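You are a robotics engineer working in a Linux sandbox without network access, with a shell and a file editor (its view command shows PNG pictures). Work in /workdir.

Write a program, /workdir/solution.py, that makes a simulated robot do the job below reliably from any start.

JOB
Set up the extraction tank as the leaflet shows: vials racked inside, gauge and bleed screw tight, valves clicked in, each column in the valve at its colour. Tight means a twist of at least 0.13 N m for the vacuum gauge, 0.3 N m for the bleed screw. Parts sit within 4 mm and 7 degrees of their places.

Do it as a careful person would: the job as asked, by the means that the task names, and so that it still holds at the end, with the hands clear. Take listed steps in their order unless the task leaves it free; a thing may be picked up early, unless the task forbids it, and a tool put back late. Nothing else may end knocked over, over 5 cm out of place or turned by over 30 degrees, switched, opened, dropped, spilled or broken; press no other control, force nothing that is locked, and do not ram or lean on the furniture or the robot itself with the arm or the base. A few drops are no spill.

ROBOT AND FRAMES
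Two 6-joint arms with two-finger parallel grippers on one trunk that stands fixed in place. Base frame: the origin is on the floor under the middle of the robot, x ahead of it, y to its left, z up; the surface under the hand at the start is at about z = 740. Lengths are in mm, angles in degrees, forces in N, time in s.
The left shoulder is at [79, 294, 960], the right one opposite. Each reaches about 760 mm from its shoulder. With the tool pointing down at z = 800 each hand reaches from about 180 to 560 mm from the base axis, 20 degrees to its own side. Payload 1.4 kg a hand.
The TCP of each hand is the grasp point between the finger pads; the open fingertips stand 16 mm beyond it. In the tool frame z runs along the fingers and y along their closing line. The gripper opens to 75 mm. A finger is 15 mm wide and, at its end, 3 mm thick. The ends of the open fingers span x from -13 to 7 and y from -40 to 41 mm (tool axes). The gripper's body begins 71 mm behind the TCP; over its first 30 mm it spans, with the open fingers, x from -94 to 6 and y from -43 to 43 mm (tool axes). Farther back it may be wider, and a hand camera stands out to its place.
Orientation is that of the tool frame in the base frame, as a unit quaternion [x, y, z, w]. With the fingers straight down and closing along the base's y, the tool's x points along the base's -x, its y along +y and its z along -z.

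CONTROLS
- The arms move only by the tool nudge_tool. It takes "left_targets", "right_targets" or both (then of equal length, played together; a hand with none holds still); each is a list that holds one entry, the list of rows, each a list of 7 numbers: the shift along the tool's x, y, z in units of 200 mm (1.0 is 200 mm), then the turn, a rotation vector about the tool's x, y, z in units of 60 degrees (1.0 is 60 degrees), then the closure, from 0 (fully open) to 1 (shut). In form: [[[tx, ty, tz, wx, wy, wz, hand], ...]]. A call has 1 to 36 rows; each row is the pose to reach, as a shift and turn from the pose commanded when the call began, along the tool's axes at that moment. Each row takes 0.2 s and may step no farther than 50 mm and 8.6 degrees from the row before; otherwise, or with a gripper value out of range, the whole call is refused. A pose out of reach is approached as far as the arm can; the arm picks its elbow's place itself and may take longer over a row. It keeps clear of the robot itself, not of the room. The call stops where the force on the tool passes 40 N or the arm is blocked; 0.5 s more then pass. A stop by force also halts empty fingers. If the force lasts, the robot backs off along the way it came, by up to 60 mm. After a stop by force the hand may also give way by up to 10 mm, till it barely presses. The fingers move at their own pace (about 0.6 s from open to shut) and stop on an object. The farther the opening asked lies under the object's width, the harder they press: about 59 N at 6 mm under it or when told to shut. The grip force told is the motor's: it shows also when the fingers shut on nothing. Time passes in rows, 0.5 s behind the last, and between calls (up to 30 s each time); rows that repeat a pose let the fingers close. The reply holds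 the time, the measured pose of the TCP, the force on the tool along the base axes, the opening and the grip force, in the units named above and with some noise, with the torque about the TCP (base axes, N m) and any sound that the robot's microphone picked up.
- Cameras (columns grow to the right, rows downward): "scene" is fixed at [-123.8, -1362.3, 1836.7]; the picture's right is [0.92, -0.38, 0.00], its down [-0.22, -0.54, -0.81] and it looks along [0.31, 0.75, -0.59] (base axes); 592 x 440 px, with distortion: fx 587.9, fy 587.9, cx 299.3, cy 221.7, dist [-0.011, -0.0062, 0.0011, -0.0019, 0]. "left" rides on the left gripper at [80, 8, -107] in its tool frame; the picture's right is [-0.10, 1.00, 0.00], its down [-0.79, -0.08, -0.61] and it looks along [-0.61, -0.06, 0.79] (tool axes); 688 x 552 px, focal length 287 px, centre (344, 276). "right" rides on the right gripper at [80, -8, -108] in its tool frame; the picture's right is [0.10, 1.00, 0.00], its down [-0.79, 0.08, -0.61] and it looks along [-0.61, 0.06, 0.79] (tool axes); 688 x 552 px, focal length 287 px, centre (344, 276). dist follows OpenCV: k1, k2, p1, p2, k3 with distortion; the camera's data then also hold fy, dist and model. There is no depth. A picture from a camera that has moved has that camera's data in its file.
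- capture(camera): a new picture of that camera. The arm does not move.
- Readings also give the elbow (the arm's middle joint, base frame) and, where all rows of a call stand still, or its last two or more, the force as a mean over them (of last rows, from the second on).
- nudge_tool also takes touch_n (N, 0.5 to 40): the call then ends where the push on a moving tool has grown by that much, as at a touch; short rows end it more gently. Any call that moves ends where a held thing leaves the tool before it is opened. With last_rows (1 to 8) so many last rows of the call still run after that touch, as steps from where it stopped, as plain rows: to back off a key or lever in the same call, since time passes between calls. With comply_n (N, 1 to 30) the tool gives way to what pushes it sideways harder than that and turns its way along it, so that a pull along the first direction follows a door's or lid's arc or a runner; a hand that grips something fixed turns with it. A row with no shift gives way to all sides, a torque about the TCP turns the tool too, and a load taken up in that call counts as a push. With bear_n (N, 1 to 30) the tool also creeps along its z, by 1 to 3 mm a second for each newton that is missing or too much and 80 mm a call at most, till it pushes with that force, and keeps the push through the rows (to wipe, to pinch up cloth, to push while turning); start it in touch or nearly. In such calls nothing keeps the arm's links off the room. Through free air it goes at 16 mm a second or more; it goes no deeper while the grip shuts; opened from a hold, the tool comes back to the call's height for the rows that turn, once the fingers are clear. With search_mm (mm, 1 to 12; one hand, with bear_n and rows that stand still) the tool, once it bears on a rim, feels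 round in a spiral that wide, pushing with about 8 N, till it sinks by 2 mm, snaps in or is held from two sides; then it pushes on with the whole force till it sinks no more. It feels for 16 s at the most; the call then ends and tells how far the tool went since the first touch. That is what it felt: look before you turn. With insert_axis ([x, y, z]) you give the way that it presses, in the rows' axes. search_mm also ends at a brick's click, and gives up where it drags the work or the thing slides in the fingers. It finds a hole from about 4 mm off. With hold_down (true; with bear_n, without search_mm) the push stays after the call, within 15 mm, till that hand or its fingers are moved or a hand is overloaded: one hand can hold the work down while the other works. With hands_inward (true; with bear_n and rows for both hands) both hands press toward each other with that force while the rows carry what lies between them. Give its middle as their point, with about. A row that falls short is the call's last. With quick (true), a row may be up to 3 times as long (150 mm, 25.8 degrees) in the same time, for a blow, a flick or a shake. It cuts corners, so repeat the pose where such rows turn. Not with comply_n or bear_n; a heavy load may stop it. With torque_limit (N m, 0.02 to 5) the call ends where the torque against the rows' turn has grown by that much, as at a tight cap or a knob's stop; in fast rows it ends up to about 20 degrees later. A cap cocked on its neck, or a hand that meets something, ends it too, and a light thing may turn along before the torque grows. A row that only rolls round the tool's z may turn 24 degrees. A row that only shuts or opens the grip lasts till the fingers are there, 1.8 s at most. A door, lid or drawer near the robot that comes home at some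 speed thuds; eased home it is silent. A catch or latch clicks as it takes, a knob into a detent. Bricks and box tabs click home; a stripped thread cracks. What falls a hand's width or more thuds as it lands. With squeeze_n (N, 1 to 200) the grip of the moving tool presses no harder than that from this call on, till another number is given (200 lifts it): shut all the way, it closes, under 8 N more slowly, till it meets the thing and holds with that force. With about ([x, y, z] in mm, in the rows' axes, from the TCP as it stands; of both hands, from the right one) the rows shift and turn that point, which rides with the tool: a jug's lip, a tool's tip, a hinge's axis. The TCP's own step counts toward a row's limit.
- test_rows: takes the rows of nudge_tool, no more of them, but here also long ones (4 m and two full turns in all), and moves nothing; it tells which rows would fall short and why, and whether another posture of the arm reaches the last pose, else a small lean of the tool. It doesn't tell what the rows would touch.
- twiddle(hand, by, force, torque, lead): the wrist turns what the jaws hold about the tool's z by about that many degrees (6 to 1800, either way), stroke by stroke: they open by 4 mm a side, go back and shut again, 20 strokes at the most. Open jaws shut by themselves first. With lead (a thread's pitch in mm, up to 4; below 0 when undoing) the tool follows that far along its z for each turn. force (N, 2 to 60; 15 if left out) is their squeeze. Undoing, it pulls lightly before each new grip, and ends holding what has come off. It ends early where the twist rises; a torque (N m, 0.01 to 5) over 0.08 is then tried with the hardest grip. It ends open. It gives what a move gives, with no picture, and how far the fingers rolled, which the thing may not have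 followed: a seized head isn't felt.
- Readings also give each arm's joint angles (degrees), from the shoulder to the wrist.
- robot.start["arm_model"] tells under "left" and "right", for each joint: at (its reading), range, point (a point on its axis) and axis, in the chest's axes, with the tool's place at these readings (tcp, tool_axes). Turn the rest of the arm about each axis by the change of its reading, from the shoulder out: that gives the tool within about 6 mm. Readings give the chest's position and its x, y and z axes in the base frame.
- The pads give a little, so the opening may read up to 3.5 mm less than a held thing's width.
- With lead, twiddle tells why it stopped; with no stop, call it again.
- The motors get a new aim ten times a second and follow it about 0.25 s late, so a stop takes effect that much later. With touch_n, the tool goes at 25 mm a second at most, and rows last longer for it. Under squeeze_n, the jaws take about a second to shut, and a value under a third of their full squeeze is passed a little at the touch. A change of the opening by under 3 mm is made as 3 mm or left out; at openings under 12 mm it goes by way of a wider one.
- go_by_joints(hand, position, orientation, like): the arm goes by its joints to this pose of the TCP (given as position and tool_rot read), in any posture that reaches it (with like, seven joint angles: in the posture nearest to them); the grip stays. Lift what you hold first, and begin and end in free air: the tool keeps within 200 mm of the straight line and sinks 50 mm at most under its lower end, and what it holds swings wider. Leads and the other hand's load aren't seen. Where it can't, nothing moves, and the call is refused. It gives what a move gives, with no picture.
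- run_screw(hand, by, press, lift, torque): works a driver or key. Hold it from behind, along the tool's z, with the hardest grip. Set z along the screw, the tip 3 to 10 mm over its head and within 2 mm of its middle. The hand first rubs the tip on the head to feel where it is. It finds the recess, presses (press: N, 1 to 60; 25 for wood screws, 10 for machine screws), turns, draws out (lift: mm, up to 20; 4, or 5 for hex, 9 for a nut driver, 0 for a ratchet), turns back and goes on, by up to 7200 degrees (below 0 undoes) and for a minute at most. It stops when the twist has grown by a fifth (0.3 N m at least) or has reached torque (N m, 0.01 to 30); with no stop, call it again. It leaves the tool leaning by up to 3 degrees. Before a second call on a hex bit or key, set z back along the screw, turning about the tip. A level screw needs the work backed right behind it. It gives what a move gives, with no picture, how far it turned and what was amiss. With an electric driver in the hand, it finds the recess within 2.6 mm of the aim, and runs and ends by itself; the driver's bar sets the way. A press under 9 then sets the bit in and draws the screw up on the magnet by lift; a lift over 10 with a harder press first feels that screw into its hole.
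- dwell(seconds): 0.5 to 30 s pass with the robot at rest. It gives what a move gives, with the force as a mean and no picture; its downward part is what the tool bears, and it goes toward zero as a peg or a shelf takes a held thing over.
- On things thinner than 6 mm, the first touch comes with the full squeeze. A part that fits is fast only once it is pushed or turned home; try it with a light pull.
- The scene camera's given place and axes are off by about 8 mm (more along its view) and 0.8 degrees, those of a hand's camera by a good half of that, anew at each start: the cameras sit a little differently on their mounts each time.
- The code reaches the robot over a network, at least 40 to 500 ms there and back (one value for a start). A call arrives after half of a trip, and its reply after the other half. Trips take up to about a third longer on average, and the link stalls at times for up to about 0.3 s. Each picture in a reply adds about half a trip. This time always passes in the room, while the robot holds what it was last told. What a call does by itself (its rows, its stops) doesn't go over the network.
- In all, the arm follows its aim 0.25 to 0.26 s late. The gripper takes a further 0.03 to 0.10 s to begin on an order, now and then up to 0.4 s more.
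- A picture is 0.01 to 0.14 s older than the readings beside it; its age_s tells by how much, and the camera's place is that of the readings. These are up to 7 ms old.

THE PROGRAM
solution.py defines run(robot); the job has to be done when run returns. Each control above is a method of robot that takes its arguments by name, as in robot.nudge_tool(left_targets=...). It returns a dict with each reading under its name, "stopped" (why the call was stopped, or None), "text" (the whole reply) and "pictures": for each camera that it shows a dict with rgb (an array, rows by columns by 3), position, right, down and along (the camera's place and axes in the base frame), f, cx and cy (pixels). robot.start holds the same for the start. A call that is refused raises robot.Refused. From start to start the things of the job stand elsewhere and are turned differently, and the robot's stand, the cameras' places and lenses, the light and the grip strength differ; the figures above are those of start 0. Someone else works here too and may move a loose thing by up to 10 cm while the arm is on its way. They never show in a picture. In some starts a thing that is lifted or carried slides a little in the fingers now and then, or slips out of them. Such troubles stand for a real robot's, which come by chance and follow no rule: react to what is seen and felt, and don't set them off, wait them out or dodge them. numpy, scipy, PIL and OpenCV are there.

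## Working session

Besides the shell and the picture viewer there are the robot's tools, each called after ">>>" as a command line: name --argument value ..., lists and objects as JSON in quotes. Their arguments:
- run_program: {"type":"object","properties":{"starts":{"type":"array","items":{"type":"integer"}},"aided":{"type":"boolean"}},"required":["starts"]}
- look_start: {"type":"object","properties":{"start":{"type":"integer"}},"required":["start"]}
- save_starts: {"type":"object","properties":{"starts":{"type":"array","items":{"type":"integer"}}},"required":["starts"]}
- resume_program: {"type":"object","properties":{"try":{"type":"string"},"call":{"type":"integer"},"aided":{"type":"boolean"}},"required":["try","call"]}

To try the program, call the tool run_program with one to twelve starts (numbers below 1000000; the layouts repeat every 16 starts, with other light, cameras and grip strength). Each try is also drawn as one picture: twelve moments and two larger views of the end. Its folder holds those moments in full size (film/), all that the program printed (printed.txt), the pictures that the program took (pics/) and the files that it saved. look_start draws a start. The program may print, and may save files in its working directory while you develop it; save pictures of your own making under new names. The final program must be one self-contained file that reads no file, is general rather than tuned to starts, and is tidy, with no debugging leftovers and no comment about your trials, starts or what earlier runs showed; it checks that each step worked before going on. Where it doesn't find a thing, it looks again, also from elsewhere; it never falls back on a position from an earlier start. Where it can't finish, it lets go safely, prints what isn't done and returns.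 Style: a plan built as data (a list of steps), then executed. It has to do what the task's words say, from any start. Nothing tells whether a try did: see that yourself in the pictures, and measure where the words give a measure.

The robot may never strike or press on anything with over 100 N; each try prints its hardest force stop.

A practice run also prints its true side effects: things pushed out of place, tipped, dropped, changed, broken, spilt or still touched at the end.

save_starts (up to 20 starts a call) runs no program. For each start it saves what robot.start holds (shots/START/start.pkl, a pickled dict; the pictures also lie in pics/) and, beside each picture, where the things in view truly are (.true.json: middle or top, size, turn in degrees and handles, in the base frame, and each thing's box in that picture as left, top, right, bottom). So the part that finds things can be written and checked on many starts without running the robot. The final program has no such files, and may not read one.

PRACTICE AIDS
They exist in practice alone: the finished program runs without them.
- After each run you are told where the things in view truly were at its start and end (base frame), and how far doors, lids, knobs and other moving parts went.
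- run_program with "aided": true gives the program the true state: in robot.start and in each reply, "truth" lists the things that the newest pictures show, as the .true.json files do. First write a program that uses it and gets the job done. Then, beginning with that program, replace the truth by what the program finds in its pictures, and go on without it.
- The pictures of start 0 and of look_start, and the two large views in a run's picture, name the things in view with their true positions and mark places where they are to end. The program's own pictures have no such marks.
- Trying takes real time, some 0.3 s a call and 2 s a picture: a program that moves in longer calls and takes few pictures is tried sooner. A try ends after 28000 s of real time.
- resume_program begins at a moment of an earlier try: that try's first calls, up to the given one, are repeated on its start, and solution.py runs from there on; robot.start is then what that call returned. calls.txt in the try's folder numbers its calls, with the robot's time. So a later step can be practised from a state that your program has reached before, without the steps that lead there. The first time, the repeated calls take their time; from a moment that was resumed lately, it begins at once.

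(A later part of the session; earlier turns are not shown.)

```bash
cd /workdir; cat src/c_sight.py
```

```text
# ---------------------------------------------------------------- what is believed

class Thing:
    """A part, or a camera: its frame within its parent, which is a hand, another thing or nothing."""

    def __init__(self, kind, slot):
        self.kind, self.slot = kind, slot
        self.name = kind + " column" * (kind in COLOURS)
        self.shape = SHAPES.get(kind)
        self.local, self.parent = None, None
        self.lost = self.shape is not None
        self.sunk_to = 0.0                        # the height up to which a holder hides it
        self.failed = []                          # the hands and grips with which it could not be brought

    def pose(self):
        return self.local if self.parent is None else self.parent.pose() @ self.local

    def middle(self):
        return apply(self.pose(), self.shape.centre)

    def root(self):
        return self if self.parent is None else self.parent.root()

    def twists(self):
        """How the frame moves (at the base's origin) with each uncertain number."""
        J, R = np.zeros((6, UNKNOWNS)), np.eye(3)
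        if self.parent is not None:
            J, R = self.parent.twists(), self.parent.pose()[:3, :3]
        J[:, self.slot] = carried(-self.pose()[:3, 3]) @ np.kron(np.eye(2), R)
        return J

    def correct(self, step):
        self.local = twisted(self.local, step, self.local[:3, 3])


class Hand:
    """The true tool frame of an arm. Its errors: 6 joint offsets, 6 of play, 2 of sag and 5 of the shoulder's place."""

    def __init__(self, drive, slot):
        self.drive, self.name, self.chain, self.slot = drive, drive.name, drive.chain, slot
        self.side = 1 if self.name == "left" else -1
        self.errors = np.r_[np.zeros(12), SAG, np.zeros(5)]
        self.q, self.opening = drive.q, drive.opening
        self.parent = self.camera = self.held = self.gripped = self.source = self.swung = self.grey = None
        self.cache = (None, None)

    @property
    def shape(self):
        return gripper(round(self.opening), self.side)

    def effects(self, q):
        torques = self.chain.weight_torques(q)
        return np.c_[np.eye(6), np.eye(6), torques * [0, 1, 1, 0, 0, 0], torques * [0, 0, 0, 1, 1, 1]]

    def base(self):
        return twisted(np.eye(4), np.r_[self.errors[14:], 0], self.chain.points[0])

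    def forward(self, q):
        """The true tool frame and joint axes for a reading."""
        T, points, axes = self.chain.forward(q + self.effects(q) @ self.errors[:14])
        base = self.base()
        return base @ T, apply(base, points), axes @ base[:3, :3].T

    def solve(self, T, exact=True):
        """The reading at which the tool truly has a frame; None if it is out of reach."""
        true = self.chain.solve(inverse(self.base()) @ T)
        if true is None:
            return None
        q = true - self.errors[:6]
        if exact:
            q = true - self.effects(q) @ self.errors[:14]
        return q if self.leeway(q) > 0 else None

    def leeway(self, q):
        """How many degrees the tightest joint has left, as it is read and as it truly stands."""
        offsets = self.errors[:6]
        return np.degrees(min((q + np.minimum(offsets, 0) - self.chain.low - STAY_OFF).min(),
                              (self.chain.high - STAY_OFF * [1, 1, 0, 1, 1, 1] - q - np.maximum(offsets, 0)).min()))

    def state(self):
        key = self.q.tobytes() + self.errors.tobytes()
        if key != self.cache[0]:
            self.cache = key, self.forward(self.q)
        return self.cache[1]

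    def pose(self):
        return self.state()[0]

    def root(self):
        return self

    def twists(self):
        _, points, axes = self.state()
        J = np.zeros((6, UNKNOWNS))
        J[:, self.slot] = np.c_[np.vstack([np.cross(points, axes).T, axes.T]) @ self.effects(self.q),
                                carried(-points[0])[:, :5]]
        return J

    def correct(self, step):
        self.errors = self.errors + step


ARM_ERRORS = 19
UNKNOWNS = 2 * ARM_ERRORS + 6 * 26
COARSE = 4                                        # pixels to one of a rendering
PLAY = np.radians([0.07, 0.06, 0.08, 0.12, 0.1, 0.1])
STAY_OFF = np.radians([2, 2, 10, 1.5, 20, 1.5])    # from the joints' ends and from singular postures
SAG = np.radians([0.03, 0.45])                    # per N m, of the big and of the small joints


def carried(offset):
    """Takes a twist to a point that lies at an offset from its own."""
    M = np.eye(6)
    M[:3, 3:] = np.cross(offset, np.eye(3))
    return M


def twisted(T, twist, centre):
    R = turn(twist[3:])
    return frame(centre + twist[:3] + R @ (T[:3, 3] - centre), R @ T[:3, :3])


def spread(mm, degrees):
    """Covariance of a twist from its standard deviations along and about each axis."""
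    return np.diag(np.r_[np.broadcast_to(mm, 3), np.radians(np.broadcast_to(degrees, 3))] ** 2)


class Belief:
    """A Kalman filter over the arms' errors, the cameras' mounts and the poses of all parts."""

    def __init__(self, body, pictures):
        self.cov = np.zeros((UNKNOWNS, UNKNOWNS))
        self.hands = {name: Hand(drive, slice(ARM_ERRORS * k, ARM_ERRORS * (k + 1)))
                      for k, (name, drive) in enumerate(body.drives.items())}
        self.things = []
        self.area = None                          # the corners of the part of the bench that the job takes up
        for name, hand in self.hands.items():
            picture = pictures[name]
            axes = Rotation.from_matrix(np.c_[picture["right"], picture["down"], picture["along"]]).as_matrix()
            hand.camera = self.add("camera")
            hand.camera.local, hand.camera.parent = inverse(hand.drive.told) @ frame(picture["position"], axes), hand
        self.forget_arms()

    def add(self, kind):
        first = 2 * ARM_ERRORS + 6 * len(self.things)
        self.things.append(Thing(kind, slice(first, first + 6)))
        return self.things[-1]

    def known(self):
        return [thing for thing in self.things if thing.shape and not thing.lost]

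    def other(self, hand):
        return self.hands["right" if hand.name == "left" else "left"]

    def reset(self, block, cov):
        self.cov[block.slot, :] = self.cov[:, block.slot] = 0
        self.cov[block.slot, block.slot] = cov

    def forget_arms(self):
        for hand in self.hands.values():
            self.reset(hand, np.diag(np.r_[np.radians([0.8, 0.8, 0.8, 2.8, 1.6, 2.2]), PLAY, 0.6 * SAG,
                                           13, 4, 4, np.radians([0.4, 0.8])] ** 2))
            self.reset(hand.camera, spread([6, 5, 7], 0.6))

    def put(self, thing, T, cov, parent=None, pivot=None):
        """Sets a pose anew; cov is about the pivot and along the parent's axes."""
        thing.local, thing.parent, thing.lost = T if parent is None else inverse(parent.pose()) @ T, parent, False
        self.reset(thing, 0.0)
        self.loosen(thing, cov, thing.middle() if pivot is None else pivot)

    def loosen(self, thing, cov, pivot):
        R = np.eye(3) if thing.parent is None else thing.parent.pose()[:3, :3]
        M = carried((thing.pose()[:3, 3] - pivot) @ R)
        self.cov[thing.slot, thing.slot] += M @ cov @ M.T

    def advance(self, readings):
        """Takes new joint readings and openings; the play fades with the way gone."""
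        for name, (q, opening) in readings.items():
            hand = self.hands[name]
            kept = np.exp(-np.abs(q - hand.q).max() / 0.5)
            play = slice(hand.slot.start + 6, hand.slot.start + 12)
            self.cov[play, :] *= kept
            self.cov[:, play] *= kept
            self.cov[play, play] += np.diag(PLAY ** 2 * (1 - kept ** 2))
            hand.errors = hand.errors * np.r_[np.ones(6), np.full(6, kept), np.ones(7)]
            hand.q, hand.opening = q, opening

    def link(self, thing, seer):
        """How a thing's middle moves against another frame with each uncertain number."""
        return carried(apply(thing.pose(), thing.shape.centre)) @ (thing.twists() - seer.twists())

    def doubt(self, thing, seer):
        H = self.link(thing, seer)
        return H @ self.cov @ H.T

    def slack(self, hand, point):
        """How unsure it is where a point by the known things lies, as a hand's camera sees it."""
        anchors = [thing.twists() for thing in self.known() if thing.parent is None][:1]
        H = carried(point) @ (hand.camera.twists() - sum(anchors))
        return H @ self.cov @ H.T

    def scene(self, without=None):
        things = self.known() + list(self.hands.values())
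        return [(thing.shape, thing.pose()) for thing in things if thing is not without] + [(TRUNK, np.eye(4))]

    def rendering(self, view):
        """Coarse pictures of the depth, the colour and the number of the known things in a view."""
        self.advance(view.readings)
        eye = view.hand.camera.pose()
        grid = np.dstack(np.meshgrid(*(np.arange(0, n, COARSE) + (COARSE - 1) / 2 for n in view.size)))
        rays = view.rays(eye, grid.reshape(-1, 2))
        reach, colour, owner = cast(self.scene(), eye[:3, 3], rays)
        depth = (reach * (rays @ eye[:3, 2])).astype(np.float32).reshape(grid.shape[:2])
        near = cv2.erode(depth, np.ones((5, 5)))
        return np.where(near < 135, near, depth), colour.reshape(*depth.shape, 3).astype(np.float32), owner.reshape(depth.shape)

    def misfit(self, fit):
        """The twist from where a fit saw its thing to where it is believed to be."""
        now, seen = fit.thing.pose(), fit.camera.pose() @ fit.relative
        centre = fit.thing.shape.centre
        return np.r_[apply(now, centre) - apply(seen, centre), turn_of(now[:3, :3] @ seen[:3, :3].T)]

    def surprise(self, fit):
        """Squared Mahalanobis distance between a fit and the belief."""
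        weight, pull = fit.information()
        pull = pull - weight @ self.misfit(fit)
        return float(pull @ np.linalg.pinv(weight + weight @ self.doubt(fit.thing, fit.camera) @ weight, 1e-13) @ pull)

    def update(self, fit):
        total = np.zeros(UNKNOWNS)
        for _ in range(4):
            weight, pull = fit.information()
            H = self.link(fit.thing, fit.camera)
            gain = self.cov @ H.T @ np.linalg.inv(np.eye(6) + weight @ H @ self.cov @ H.T)
            step = gain @ (pull - weight @ (self.misfit(fit) - H @ total)) - total
            total += step
            for block in [*self.hands.values(), *self.things]:
                if block.parent is not None or block.shape is not None and step[block.slot].any():
                    block.correct(step[block.slot])
            if norm((H @ step) * [1, 1, 1, 200, 200, 200]) < 1:
                break
        self.cov -= gain @ weight @ H @ self.cov
        self.cov = (self.cov + self.cov.T) / 2


# ---------------------------------------------------------------- pictures

class View:
    """One picture of a hand camera, in multiples of the bench's colour."""

    def __init__(self, belief, hand, picture, readings):
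        self.hand, self.readings = hand, readings
        self.focal, self.middle = picture["f"], np.array([picture["cx"], picture["cy"]]) - 0.5
        rgb = cv2.GaussianBlur(np.asarray(picture["rgb"], np.float32), (0, 0), 0.7)
        self.size = np.array(rgb.shape[1::-1])
        belief.advance(readings)
        pixels = np.dstack(np.meshgrid(*(np.arange(6, n, 12) for n in self.size))).reshape(-1, 2)
        eye, rays = self.eye()[:3, 3], self.rays(self.eye(), pixels)
        reach = (BENCH - eye[2]) / np.minimum(rays[:, 2], -1e-3)
        bare = (reach < 450) & within_reach(eye + reach[:, None] * rays) & np.isinf(cast(belief.scene(), eye, rays)[0])
        if bare.sum() > 200 or hand.grey is None:
            hand.grey = commonest(rgb[pixels[bare, 1], pixels[bare, 0]], hand.grey)
        self.image = rgb / hand.grey.astype(np.float32)

    def eye(self):
        """The camera's frame when the picture was taken, by what is now known of the arm."""
        return self.hand.forward(self.readings[self.hand.name][0])[0] @ self.hand.camera.local

    def project(self, camera, points):
        local = (points - camera[:3, 3]) @ camera[:3, :3]
        pixels = self.middle + self.focal * local[..., :2] / np.maximum(local[..., 2:], 1.0)
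        return pixels, local

    def rays(self, camera, pixels):
        return unit(np.c_[(pixels - self.middle) / self.focal, np.ones(len(pixels))]) @ camera[:3, :3].T

    def inside(self, pixels, border=4):
        return ((pixels >= border) & (pixels <= self.size - 1 - border)).all(-1)


def sample(image, pixels):
    return cv2.remap(image, pixels.astype(np.float32), None, cv2.INTER_LINEAR, borderMode=cv2.BORDER_REPLICATE)


def commonest(colours, guess=None):
    grey = np.percentile(colours, 60, axis=0) if guess is None else guess
    for width in (0.35, 0.25, 0.15, 0.1):
        near = np.abs(colours / grey - 1).max(1) < width
        grey = np.median(colours[near], axis=0) if near.any() else grey
    return grey


def within_reach(places):
    return (places[:, 0] > 130) & (places[:, 0] < 780) & (np.abs(places[:, 1]) < 720)


def cast(scene, eye, rays):
    """Distance, colour and place in the scene (a list of shapes with frames) of what each ray hits."""
    reach, colour, owner = np.full(len(rays), np.inf), np.ones((len(rays), 3)), np.full(len(rays), -1)
    for k, (shape, T) in enumerate(scene):
        to = apply(T, shape.centre) - eye
        near = np.flatnonzero(to @ to - np.maximum(rays @ to, 0) ** 2 < shape.radius ** 2)
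        if len(near):
            t, tone, normal = shape.cast(apply(inverse(T), eye), rays[near] @ T[:3, :3])
            first = t < reach[near]
            near = near[first]
            reach[near], owner[near] = t[first], k
            colour[near] = tone[first] * (0.67 + 0.33 * normal[first] @ T[2, :3])[:, None]
    return reach, colour, owner


class Fit:
    """Fits the edges of a thing to a picture, starting from a pose with a given doubt."""

    def __init__(self, view, thing, T, doubt, others):
        self.view, self.thing, self.others = view, thing, others
        self.camera = view.hand.camera
        self.eye = self.camera.pose()
        self.T, self.moved = T, np.zeros(6)
        self.support = self.amount = 0.0
        self.doubt = doubt + spread(0.3, 0.1)
        if self.outline() and (not self.search() or self.outline()):
            self.refine()
        self.relative = inverse(self.eye) @ self.T

    def outline(self):
        """Chooses the edge points that show, each with the step of colour expected across it."""
        view, shape, eye = self.view, self.thing.shape, self.eye[:3, 3]
        scale = norm(apply(self.T, shape.centre) - eye) / view.focal
        points, directions = shape.edges(apply(inverse(self.T), eye), scale * (2.2 if shape.radius < 60 else 5))
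        points, directions = apply(self.T, points), directions @ self.T[:3, :3].T
        pixels, local = view.project(self.eye, points)
        along = view.project(self.eye, points + directions)[0] - pixels
        keep = view.inside(pixels) & (local[:, 2] > 30) & (np.linalg.norm(along, axis=1) * scale > 0.25)
        points, pixels, across = points[keep], pixels[keep], unit(along[keep])[:, ::-1] * [1, -1]
        if len(points) < 8:
            return False
        offsets = np.array([0, -1.4, 1.4])[:, None, None]
        scene = [(shape, self.T)] + self.others
        reach, colour, owner = (a.reshape(3, len(points), -1) for a in
                                cast(scene, eye, view.rays(self.eye, (pixels + offsets * across).reshape(-1, 2))))
        depth = np.linalg.norm(points - eye, axis=1)
        wide = cast(self.others, eye, view.rays(self.eye, (pixels + 2.5 * offsets[1:] * across).reshape(-1, 2)))[0]
        self.expect(colour[1], colour[2])
        keep = (reach[0, :, 0] > depth - 0.8) & (wide.reshape(2, -1).min(0) > depth - 6) & (self.size > 1.5)
        keep &= (owner[1:, :, 0] == 0).any(0) & (points[:, 2] > self.thing.sunk_to)
        self.points, self.across = apply(inverse(self.T), points[keep]), across[keep]
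        self.expect(colour[1, keep], colour[2, keep])
        return keep.sum() >= 8

    def expect(self, before, after):
        """Sets the steps of colour in a measure that makes little of light and shade on either side."""
        sides = np.stack([before, after], 2)
        self.whiten = np.linalg.inv(np.linalg.cholesky(0.065 ** 2 * np.eye(3) + 0.1 ** 2 * sides @ sides.transpose(0, 2, 1)))
        step = np.einsum("nij,nj->ni", self.whiten, after - before)
        self.contrast, self.size = unit(step), np.linalg.norm(step, axis=1)
        self.worth, self.brighter = np.minimum(self.size / 4, 1), np.sign((after - before).sum(1))

    def profiles(self, offsets):
        """How sharply the colour steps as expected, at offsets across each edge; and the edges' leverage."""
        points = apply(self.T, self.points)
        pixels, local = self.view.project(self.eye, points)
        lever = np.c_[self.across, -(self.across * local[:, :2]).sum(1) / local[:, 2]] * self.view.focal / local[:, 2:]
        lever = lever @ self.eye[:3, :3].T
        lever = np.c_[lever, np.cross(points - apply(self.T, self.thing.shape.centre), lever)]
        if offsets is None:
            return lever
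        places = pixels[:, None] + offsets[:, None] * self.across[:, None]
        half = 0.8 * self.across[:, None]
        steps = (sample(self.view.image, places + half) - sample(self.view.image, places - half)) @ self.whiten.transpose(0, 2, 1)
        along = np.einsum("ntc,nc->nt", steps, self.contrast)
        stray = np.sqrt(np.maximum((steps ** 2).sum(2) - along ** 2, 0))
        return np.maximum(along - 0.4 * stray, 0) * self.view.inside(places, 1), lever

    def shift(self, twist):
        self.T = twisted(self.T, twist, apply(self.T, self.thing.shape.centre))
        self.moved += twist

    def search(self):
        """Tries many poses within the doubt; says whether the best lies well off the first."""
        root = np.linalg.cholesky(self.doubt + 1e-12 * np.eye(6))
        width = np.percentile(np.linalg.norm(self.profiles(None) @ root, axis=1), 90)
        if width < 0.7:
            return False
        span = min(3 * width + 2, 60)
        step = 0.5 if span < 12 else 1.0
        offsets = np.arange(-span, span, step)
        strength, lever = self.profiles(offsets)
        strength = (strength / (strength + 0.12 * self.size[:, None])).astype(np.float32)
        strength *= self.worth[:, None] * 60 / self.worth.sum()
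        some = slice(None, None, len(lever) // 300 + 1)
        strength, lever = strength[some] * some.step, lever[some] @ root
        random = np.random.default_rng(0)
        best, scatter = np.zeros((1, 6)), 1.2
        while True:
            blur = max(0.25 * scatter * width, 0.5)
            smooth = cv2.GaussianBlur(strength, (2 * int(3 * blur / step) + 1, 1), blur / step) * max(1.0, blur / 1.2)
            tries = np.vstack([best, best[random.integers(len(best), size=700)] + scatter * random.normal(size=(700, 6))])
            at = np.clip((tries @ lever.T + span) / step + 0.5, 0, len(offsets) - 1).astype(int)
            score = smooth[np.arange(len(lever)), at].sum(1) - 0.25 * (tries ** 2).sum(1)
            best = tries[np.argsort(-score)[:12]]
            if scatter * width < 0.8:
                break
            scatter *= 0.6
        self.shift(root @ best[0])
        return np.abs(lever @ best[0]).max() > 2

    def refine(self):
        offsets = np.arange(-3, 3.01, 0.5)
        prior = np.linalg.inv(self.doubt)
        for window in (1.6, 1.2, 1.0, 0.8):
            strength, lever = self.profiles(offsets)
            rows = np.arange(len(strength))
            peak = np.clip((strength * np.exp(-0.5 * (offsets / (1.5 * window)) ** 2)).argmax(1), 2, len(offsets) - 3)
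            for _ in range(2):
                peak = np.clip(peak + np.sign(strength[rows, peak + 1] - strength[rows, peak - 1]).astype(int)
                               * (np.maximum(strength[rows, peak + 1], strength[rows, peak - 1]) > strength[rows, peak]),
                               1, len(offsets) - 2)
            before, top, after = (strength[rows, peak + k] for k in (-1, 0, 1))
            error = offsets[peak] + 0.25 * (after - before) / np.maximum(2 * top - before - after, 1e-6)
            sure = np.clip((top - 0.12) / (0.14 * self.size), 0, 1) * (top >= np.maximum(before, after))
            error = np.clip(error, -3, 3)
            weights = sure * self.worth / (1 + (error / window) ** 2) ** 2 / 0.6 ** 2
            # Blur lets bright parts swell into dark ones; that shared shift is left out of the fit.
            swell = self.brighter * weights / np.sqrt(weights.sum() + 1 / 0.25 ** 2)
            self.weight = lever.T @ (weights[:, None] * lever) - np.outer(swell @ lever, swell @ lever)
            self.pull = lever.T @ (weights * error) - (swell @ lever) * (swell @ error)
            step = np.linalg.solve(self.weight + prior, self.pull - prior @ self.moved)
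            self.shift(step)
            self.pull -= self.weight @ step
        self.errors, self.sure = error - lever @ step, sure
        worth = self.worth ** 2
        self.amount = worth.sum()
        self.support = float((worth * sure * (np.abs(self.errors) < 1.2)).sum() / worth.sum())

    def information(self):
        """The fit as a quadratic in the thing's twist, no sharper than the shapes are true."""
        R = np.kron(np.eye(2), self.camera.pose()[:3, :3] @ self.eye[:3, :3].T)
        soften = np.linalg.inv(np.eye(6) + self.weight @ spread(0.2, 10 / self.thing.shape.radius))
        return R @ soften @ self.weight @ R.T, R @ soften @ self.pull


class FingerFit(Fit):
    """Fits the outline of a hand's own open fingers, which tells how its camera is mounted."""

    def outline(self):
        hand, points, across = self.thing, [], []
        for sign in (-1, 1):
            outer = np.c_[FINGER[:, 1], sign * (hand.opening / 2 + FINGER[:, 3]), FINGER[:, 0]]
            inner = np.c_[FINGER[:, 2], np.full(len(FINGER), sign * hand.opening / 2), FINGER[:, 0]]
            for line, outward in ((outer[1:-1], sign), (inner[1:-2], -sign)):
                for a, b in zip(line, line[1:]):
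                    points.append(spaced(a, b, 1.5))
                    ends = self.view.project(self.eye, apply(self.T, [a, b, a + [0, outward, 0]]))[0]
                    normal = unit(ends[1] - ends[0])[::-1] * [1, -1]
                    across.append(np.tile(normal * np.sign(normal @ (ends[2] - ends[0])), (len(points[-1]), 1)))
        self.points, self.across = np.vstack(points), np.vstack(across)
        self.expect(np.full((len(self.points), 3), 0.4), np.ones((len(self.points), 3)))
        return True
```

```bash
cd /workdir; cat src/d_search.py src/e_room.py
```

```text
# ---------------------------------------------------------------- finding things

def marks(tone, weight, x=(0,), y=(0,), z=(0,), beside=(0,)):
    """Points of a thing that show a tone (or, with a weight below zero, don't); beside is across the line of sight."""
    points = np.array([[a, b, c, d] for a in x for b in y for c in z for d in beside], float)
    return tone, weight, points


def both(*values):
    return [sign * value for value in values for sign in (-1, 1)]


def block_marks(tone, x, y, z):
    return [marks(tone, 1, both(x - 6, 0.62 * x, x / 5), both(y - 6), [z]),
            marks(tone, -0.6, both(x - 15, x / 3), both(y + 12), [z / 2]), marks(tone, -0.4, both(x + 12), both(6), [z / 2])]


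MARKS = {
    "lid": [marks(colour, 0.2, [x - 5, x + 5], both(28), [12]) for x, colour in zip(SLOTS, COLOURS)],
    "rack": block_marks("teal", 121, 30, 3) + [marks("teal", 0.5, both(85, 51, 17), both(8), [52])],
    "tank": [marks("black", 0.6, both(135, 90, 30), both(45), [7]), marks("black", 0.4, both(126, 80, 30), both(35), [92]),
             marks("floor", 0.4, both(110, 60, 20), both(15), [13]), marks("black", -0.6, both(110, 60, 20), both(15), [13])],
    "strip": block_marks("slate", 118, 16, 14) + [marks("black", 0.3, STORES, z=[14])],
    "tray": block_marks("slate", 118, 19, 24) + [marks("brown", 0.3, STORES, z=[30])],
    "vial": [marks("brown", 1, z=[30, 45, 58], beside=both(3)), marks("brown", -0.7, z=[30, 45, 58], beside=both(12)),
             marks("brown", -0.2, z=[82])],
    "gauge": [marks("white", 1, both(8), both(8), [33]), marks("black", 0.3, z=[20], beside=both(19)),
              marks("white", -0.7, z=[33], beside=both(23)), marks("black", -0.2, z=[20], beside=both(27))],
    "screw": [marks("brass", 1, z=[18, 26], beside=both(7)), marks("brass", -0.7, z=[18, 26], beside=both(18)),
              marks("brass", -0.4, z=[-18, 50])],
    "valve": [marks("black", 1, z=[15, 22, 28], beside=both(2.5)), marks("black", -0.8, z=[15, 22, 28], beside=both(11)),
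              marks("black", -0.25, z=[42]), marks("black", -0.25, z=[3]), marks("white", 0.15, z=[4])],
    **{colour: [marks(colour, 1, z=[29, 38, 47], beside=both(3)), marks(colour, -0.6, z=[29, 47], beside=both(12)),
                marks(colour, -0.4, z=[12, 66]), marks("white", 0.3, z=[16, 62, 68])] for colour in COLOURS},
}
TILTS = {"vial": [0, 0, 90], "valve": [90, 90, 0, 180], **{colour: [0, 0, 90, 90, 55, 180] for colour in COLOURS}}
HOLDERS = {"strip": (5, 14), "tray": (5, 24)}     # the heights of a hole's floor and of its mouth
HOLDER_OF = {"vial": "tray", "valve": "strip", **dict.fromkeys(COLOURS, "strip")}
SLOPPY = {"black": 0.14, "white": 0.05, "floor": 0.02}


def likeness(image, tone):
    """From 0 to 1: how much each pixel looks like a tone, in light or shade."""
    own = np.log(np.array(TONES[tone], np.float32) + 0.06)
    logs = np.log(image + np.float32(0.06)) - own
    light = logs.mean(-1)
    hue = ((logs - light[..., None]) ** 2).sum(-1) / (0.012 + 0.4 * norm(own - own.mean()) + SLOPPY.get(tone, 0)) ** 2
    darker, lighter = {"black": (1.5, 0.22), "white": (0.17, 1.0), "slate": (0.5, 0.25), "floor": (0.2, 0.3)}.get(tone, (0.7, 0.4))
    return np.exp(-0.5 * (hue + (light / np.where(light < 0, darker, lighter)) ** 2))


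def enlarged(coarse):
    return cv2.resize(coarse, None, fx=COARSE, fy=COARSE, interpolation=cv2.INTER_NEAREST)


class Search:
    """Looks for things in several pictures by scoring a great many poses."""

    def __init__(self, belief, views):
        self.belief, self.views = belief, views
        self.eyes = [view.eye() for view in views]
        self.random = np.random.default_rng(0)
        self.maps = {}
        self.covers = [belief.rendering(view) for view in views]

    def map(self, k, tone):
        """Likeness to a tone; not a number where a known thing accounts for that tone."""
        if (k, tone) not in self.maps:
            depth, colour, _ = self.covers[k]
            known = cv2.dilate((np.isfinite(depth) & (likeness(colour, tone) > 0.3)).astype(np.uint8), np.ones((2, 2)))
            like = likeness(self.views[k].image, tone).astype(np.float16)
            like[enlarged(known) > 0] = np.nan
            self.maps[k, tone] = like
        return self.maps[k, tone]

    def holes(self, kind):
        """Where a thing of a kind could stand in a holder."""
        holders = [thing for thing in self.belief.known() if thing.kind == HOLDER_OF.get(kind)]
        return np.array([apply(holder.pose(), [x, 0, 0])[:2] for holder in holders for x in STORES]).reshape(-1, 2)

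    def frames(self, kind, poses):
        """Places, axes and hidden heights for rows of x and y of the middle, heading and tilt."""
        shape, levels = SHAPES[kind], np.zeros((len(poses), 2))
        for hole in self.holes(kind):
            levels[(np.linalg.norm(poses[:, :2] - hole, axis=1) < 5) & (poses[:, 3] == 0)] = HOLDERS[HOLDER_OF[kind]]
        R = Rotation.from_euler("ZY", poses[:, 2:], degrees=True).as_matrix()
        lowest = (R[:, 2] @ shape.extremes.T).min(1)
        return np.c_[poses[:, :2] - (R @ shape.centre)[:, :2], BENCH + levels[:, 0] - lowest], R, levels[:, 1]

    def score(self, kind, poses):
        places, R, _ = self.frames(kind, poses)
        total, count = np.zeros(len(poses)), np.zeros(len(poses))
        local = np.vstack([points for _, _, points in MARKS[kind]])
        centres = (places[:, None] + local[:, :3] @ R.transpose(0, 2, 1)).astype(np.float32)
        for k, (view, eye) in enumerate(zip(self.views, self.eyes)):
            beside = unit(np.cross(R[:, :, 2], places - eye[:3, 3])).astype(np.float32)
            pixels, ahead = view.project(eye.astype(np.float32), centres + local[:, 3:].astype(np.float32) * beside[:, None])
            u, v = np.clip(pixels + 0.5, 0, view.size - 1).astype(int).transpose(2, 0, 1)
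            shown = view.inside(pixels) & (ahead[..., 2] > 40) & (self.covers[k][0][v // COARSE, u // COARSE] > ahead[..., 2] - 6)
            first, worth, seen = 0, 0, 0
            for tone, weight, points in MARKS[kind]:
                part = slice(first, first + len(points))
                first = part.stop
                like = self.map(k, tone)[v[:, part], u[:, part]].astype(np.float32)
                valid = shown[:, part] & ~np.isnan(like)
                worth = worth + weight * np.where(valid, like - 0.25 * (weight > 0), 0).mean(1)
                seen = seen + (weight > 0) * weight * valid.mean(1)
            total += np.maximum(worth, -0.1)
            count += seen
        return total / (count + 0.8)

    def seeds(self, kind, count, zone):
        """Random poses that each bring one of the thing's marks onto a pixel of its tone."""
        poses = []
        for k, (view, eye) in enumerate(zip(self.views, self.eyes)):
            tone, _, points = MARKS[kind][k % 5 if kind == "lid" else 0]
            v, u = np.nonzero((self.map(k, tone) > 0.45) & (enlarged(self.covers[k][0]) > 130))
            if len(u):
                pick = self.random.integers(len(u), size=4 * count // len(self.views))
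                rays = view.rays(eye, np.c_[u[pick], v[pick]])
                tries = np.c_[np.zeros((len(pick), 2)), self.random.uniform(-180, 180, len(pick)),
                              self.random.choice(TILTS.get(kind, [0]), len(pick))]
                tries[::2, 2] = 90 * np.round(tries[::2, 2] / 90) + wrap(tries[::2, 2], 90) / 4
                places, R, _ = self.frames(kind, tries)
                mark = places + np.einsum("nij,nj->ni", R, points[self.random.integers(len(points), size=len(pick)), :3])
                reach = (mark[:, 2] - eye[2, 3]) / np.minimum(rays[:, 2], -1e-3)
                tries[:, :2] = eye[:2, 3] + reach[:, None] * rays[:, :2] - mark[:, :2]
                poses.append(tries[zone(tries[:, :2]) & (reach < 650)])
        poses = np.vstack(poses + [np.zeros((0, 4))])
        crowd = np.unique(poses[:, :2] // 12, axis=0, return_inverse=True, return_counts=True)
        return poses[np.argsort(self.random.random(len(poses)) * crowd[2][crowd[1].ravel()] ** 0.7)[:count]]

    def varied(self, kind, poses, mm):
        """Poses near the given ones; when the scatter is wide, some small things get another way to rest."""
        shape, count = SHAPES[kind], len(poses)
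        poses, noise = poses.copy(), self.random.normal(size=(count, 5)) * mm
        if mm > 3 and shape.radius < 60:
            poses[::2, 2:] = np.c_[self.random.uniform(-180, 180, count), self.random.choice(TILTS.get(kind, [0]), count)][::2]
        along = np.radians(poses[:, 2])
        poses[:, :2] += noise[:, :2] + 2 * (shape.radius > 60) * noise[:, 4:] * np.c_[np.cos(along), np.sin(along)]
        poses[:, 2] += noise[:, 2] * 60 / shape.radius
        poses[:, 3] += noise[:, 3] * 30 / shape.radius * (poses[:, 3] % 180 > 0)
        return poses

    def candidates(self, kind, wanted, zone):
        """The best poses at places apart from each other."""
        shape = SHAPES[kind]
        poses = self.seeds(kind, 3000 + 250 * wanted, zone)
        if not len(poses):
            return []
        scores = self.score(kind, poses)
        for mm in (6, 5, 4, 3, 2, 1.4, 1):
            order = np.argsort(-scores)
            poses, scores = poses[order], scores[order]
            free, groups = np.ones(len(poses), bool), []
            while free.any() and len(groups) < (3 if mm > 4 else 1) * wanted:
                offsets = poses[:, :2] - poses[free.argmax(), :2]
                if shape.radius > 60:
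                    offsets = offsets @ spin(poses[free.argmax(), 2])[:2, :2] * [0.12, 0.6]
                near = free & (np.linalg.norm(offsets, axis=1) < 13 + 0.2 * shape.radius * (shape.radius < 60))
                near &= (poses[:, 3] == 0) == (poses[free.argmax(), 3] == 0)
                groups.append(np.resize(np.flatnonzero(near)[:6], 60 if mm > 4 else 150))
                free &= ~near
            tries = self.varied(kind, poses[np.concatenate(groups)], mm)
            poses, scores = np.vstack([poses, tries]), np.r_[scores, self.score(kind, tries)]
        holes = self.holes(kind)
        poses = np.vstack([poses[[group[0] for group in groups]], np.c_[holes, np.zeros_like(holes)][zone(holes)]])
        return [(score, frame(place, R), hidden) for score, place, R, hidden in zip(self.score(kind, poses), *self.frames(kind, poses))
                if score > 0.03]

    def verify(self, kind, T, hidden):
        """Fits the edges in the nearest pictures; gives the thing and the share of its edges that are there."""
        thing = Thing(kind, None)
        thing.local, thing.sunk_to = T, BENCH + hidden + 1
        lengthwise = np.r_[T[:3, 0] * 8 * (kind in HOLDERS), 0, 0, 0]
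        doubt, fits = resting_doubt(thing, 3) + np.outer(lengthwise, lengthwise), []
        middle = apply(T, thing.shape.centre)
        for k in np.argsort([norm(eye[:3, 3] - middle) for eye in self.eyes]):
            view = self.views[k]
            self.belief.advance(view.readings)
            fit = Fit(view, thing, thing.local, doubt + self.belief.slack(view.hand, middle), self.belief.scene())
            if fit.amount > 5:
                fits.append(fit)
                if fit.support > 0.5:
                    gain = doubt @ np.linalg.inv(doubt + self.belief.slack(view.hand, middle) + 1e-9 * np.eye(6))
                    thing.local = twisted(thing.local, gain @ fit.moved, apply(thing.local, thing.shape.centre))
                    doubt = doubt - gain @ (doubt - np.linalg.inv(np.linalg.inv(fit.doubt) + fit.weight) @ gain.T)
                    doubt = (doubt + doubt.T) / 2
            if len(fits) == 4:
                break
        return thing, sum(fit.amount * fit.support for fit in fits) / (sum(fit.amount for fit in fits) + 6)

    def find(self, wanted, zone, spare, least):
        """For counts of kinds, the best things that don't overlap."""
        rated = []
        for kind, count in wanted.items():
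            for score, T, hidden in self.candidates(kind, 2 * count + spare, zone):
                ends = [T, T @ frame([0, 0, 77.5], np.diag([1.0, -1, -1]))] if kind in COLOURS and abs(T[2, 2]) < 0.5 else [T]
                thing, support = max((self.verify(kind, end, hidden) for end in ends), key=lambda pair: pair[1])
                cloud = apply(thing.local, thing.shape.cloud)
                cloud = cloud[cloud[:, 2] > thing.sunk_to]
                overlap = max([2] + [-other.shape.distance(apply(inverse(other.pose()), cloud)).min() for other in self.belief.known()])
                support += 0.08 * (hidden > 0) - 0.05 * (0.25 < abs(T[2, 2]) < 0.98) - 0.03 * (overlap - 2)
                if support > least - 0.12 * (thing.shape.radius > 60):
                    rated.append((support + 0.5 * score, thing))
        found = []
        for _, thing in sorted(rated, key=lambda pair: -pair[0]):
            apart = all(other.shape.distance(apply(inverse(other.pose()), thing.middle()[None]))[0] > 1
                        for other in found + self.belief.known() if other.kind not in ("tank", "rack"))
            if apart and sum(other.kind == thing.kind for other in found) < wanted[thing.kind]:
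                found.append(thing)
        return found


def resting_doubt(thing, mm, share=1.0):
    """How unsure the pose is of a thing that rests on the bench or in a strip; share scales all but its place."""
    if abs(thing.pose()[2, 2]) < 0.98:
        return spread([mm, mm, 1.5 * share], [5 * share, 5 * share, 60 * mm / thing.shape.radius])
    if thing.sunk_to > BENCH + 5:
        return spread([mm, mm, 0.5 * share], [1.5 * share, 1.5 * share, 1])
    return spread([mm, mm, 0.3 * share], [0.15 * share, 0.15 * share, 40 * mm / thing.shape.radius])

# ---------------------------------------------------------------- keeping clear

AMPLE = 20.0                                      # more clearance than this is of no interest


class Room:
    """What one hand, and what it carries, has to keep clear of."""

    def __init__(self, belief, hand, without=(), alone=False):
        self.hand, self.area = hand, belief.area
        self.floor = min([BENCH] + [apply(thing.pose(), thing.shape.extremes)[:, 2].min() for thing in without])
        solids = [(thing.shape, thing.pose()) for thing in belief.known() if thing not in without and thing.root() is not hand]
        self.solids = [(shape, inverse(T), apply(T, shape.centre)) for shape, T in solids + [(TRUNK, np.eye(4))]]
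        other = belief.other(hand)
        T, joints, _ = other.state()
        links = [spaced(a, b, 40) for a, b in zip(joints[1:4], joints[2:5])]
        self.balls = np.vstack(links + [apply(T, [[-44, 0, -150], [-50, -25, -80], [-50, 25, -80], [0, 0, -25], [50, 0, -115]])])
        if alone:
            self.balls = self.balls[:0]

    def distance(self, points, margins=0.0):
        """The least distance of some points from the surroundings, less their margins."""
        margins = np.broadcast_to(margins, len(points))
        height = points[:, 2] - self.floor
        least = min(AMPLE, (height - margins).min() + 2)
        if self.area is None:
            least = min(least, height.min() - 120)
        else:
            # Whatever stands around the job's own parts is taken to rise steeply.
            beyond = np.maximum(points[:, :2] - self.area[1], [[-np.inf, self.area[0, 1]]] - points[:, :2]).max(1) - 20
            least = min(least, (np.maximum((height - 2.4 * beyond) / 2.6, height - 240) - margins)[beyond > 0].min(initial=AMPLE))
        low, high = points.min(0), points.max(0)
        for shape, into, middle in self.solids:
            if norm(middle - np.clip(middle, low, high)) < shape.radius + AMPLE:
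                local = apply(into, points)
                near = (np.abs(local - shape.centre) < shape.half + max(least, 0) + margins.max()).all(1)
                if near.any():
                    least = min(least, (shape.distance(local[near]) - margins[near]).min())
        for ball in self.balls[np.linalg.norm(self.balls - np.clip(self.balls, low, high), axis=1) < 65 + AMPLE]:
            least = min(least, np.linalg.norm(points - ball, axis=1).min() - 65)
        return least

    def clearance(self, T, opening):
        """Of the hand at a frame; the farther from the fingertips, the more room is asked for."""
        cloud = gripper(round(opening), self.hand.side).cloud
        return self.distance(apply(T, cloud), 0.045 * (np.linalg.norm(cloud, axis=1) + 10))

    def elbow_room(self, q):
        """Of the forearm and the wrist at a posture."""
        T, joints, _ = self.hand.forward(q)
        wrist = apply(T, self.hand.chain.wrist)
        return self.distance(np.vstack([spaced(joints[2], joints[3], 30), spaced(joints[3], wrist, 20), wrist]), 46.0)

    def passage(self, q, opening):
        """Of the hand, its forearm and its load at a posture."""
        T = self.hand.forward(q)[0]
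        least = min(self.clearance(T, opening), self.elbow_room(q))
        held = self.hand.held
        return least if held is None else min(least, self.distance(apply(T @ held.local, held.shape.cloud)))

    def course(self, postures, mm=14.0):
        """Postures a short way apart along straight joint moves."""
        out = []
        for a, b in zip(postures, postures[1:]):
            way, degrees = gap(self.hand.chain.forward(a)[0], self.hand.chain.forward(b)[0])
            count = int(max(way, 2.2 * degrees, 3 * np.degrees(np.abs(b - a).max())) / mm) + 1
            out += [a + (b - a) * (k + 1) / count for k in range(count)]
        return out

    def route(self, start, goal, opening):
        """Postures to pass on a clear way between two others, raising the arm as far as is needed."""
        ends = [(self.hand.chain.forward(q)[0][:3, 3], self.passage(q, opening)) for q in (start, goal)]
        random = np.random.default_rng(0)
        lift = np.radians([0, -6, 0, 3, 0, 0])
        tries = [[start + a * lift, goal + b * lift] for a, b in sorted(np.ndindex(5, 5), key=sum)]
        tries += [[q + random.uniform(0, 5) * lift + random.normal(size=6) * [0.15, 0.1, 0.2, 0.2, 0.15, 0.15] for q in (start, goal)]
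                  for _ in range(150)]
        for vias in tries:
            vias = [q for q in vias if not np.array_equal(q, start) and not np.array_equal(q, goal)]
            course = self.course([start, *vias, goal])
            if all(self.hand.leeway(q) > 0 for q in vias) and all(
                    self.passage(course[k], opening) > min(15, *(least - 1.5 + 0.15 * norm(self.hand.chain.forward(course[k])[0][:3, 3] - p)
                                                                 for p, least in ends))
                    for k in random.permutation(len(course))):
                return [*vias, goal]
        raise Trouble("there is no clear way for the %s hand" % self.hand.name)


# ---------------------------------------------------------------- moving the hands

class Arms:
    """Moves the hands by what is believed of them."""

    def __init__(self, body, belief):
        self.body, self.belief = body, belief

    def sync(self):
        self.belief.advance(self.body.readings())

    def follow(self, hand, path, wrenches=None, **options):
        done = self.body.follow({hand.name: path}, wrenches and {hand.name: wrenches}, **options)
        self.sync()
        return done

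    def open(self, hand, mm, **options):
        hand.drive.closure = float(np.clip(1 - mm / FULL_OPENING, 0, 1))
        self.body.send({hand.name: [hand.drive.aim] * 3}, **options)
        self.sync()

    def travel(self, hand, goal, opening=None):
        """Goes to a posture by a clear way, with the other hand out of it."""
        if opening is not None:
            hand.drive.closure = 1 - opening / FULL_OPENING
        room = Room(self.belief, hand)
        course = np.array([hand.q] + room.course([hand.q] + room.route(hand.q, goal, max(hand.opening, opening or 0))))
        count = int(0.55 * len(course)) + 2
        along = (1 - np.cos(np.linspace(0, np.pi, count + 1)[1:])) / 2 * (len(course) - 1)
        path = np.array([np.interp(along, np.arange(len(course)), joint) for joint in course.T]).T
        if not self.follow(hand, list(path)):
            raise Trouble("the %s arm was stopped on its way" % hand.name)

    def rest_posture(self, hand):
        return hand.solve(tool([270, 440 * hand.side, 1000], 30 * hand.side, 10))

    def park(self, hand):
        if np.abs(hand.q - self.rest_posture(hand)).max() > 0.15:
            self.travel(hand, self.rest_posture(hand))

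    def straight(self, hand, goal, mm=12.0, start=None):
        """Postures along a straight line to a frame."""
        start = hand.pose() if start is None else start
        way, degrees = gap(start, goal)
        count = int(max(way, 2.5 * degrees) / mm) + 1
        path = [hand.solve(blend(start, goal, (k + 1) / count)) for k in range(count)]
        if path[-1] is None:
            raise Trouble("the %s hand can't reach that far" % hand.name)
        return [q for q in path if q is not None]
```

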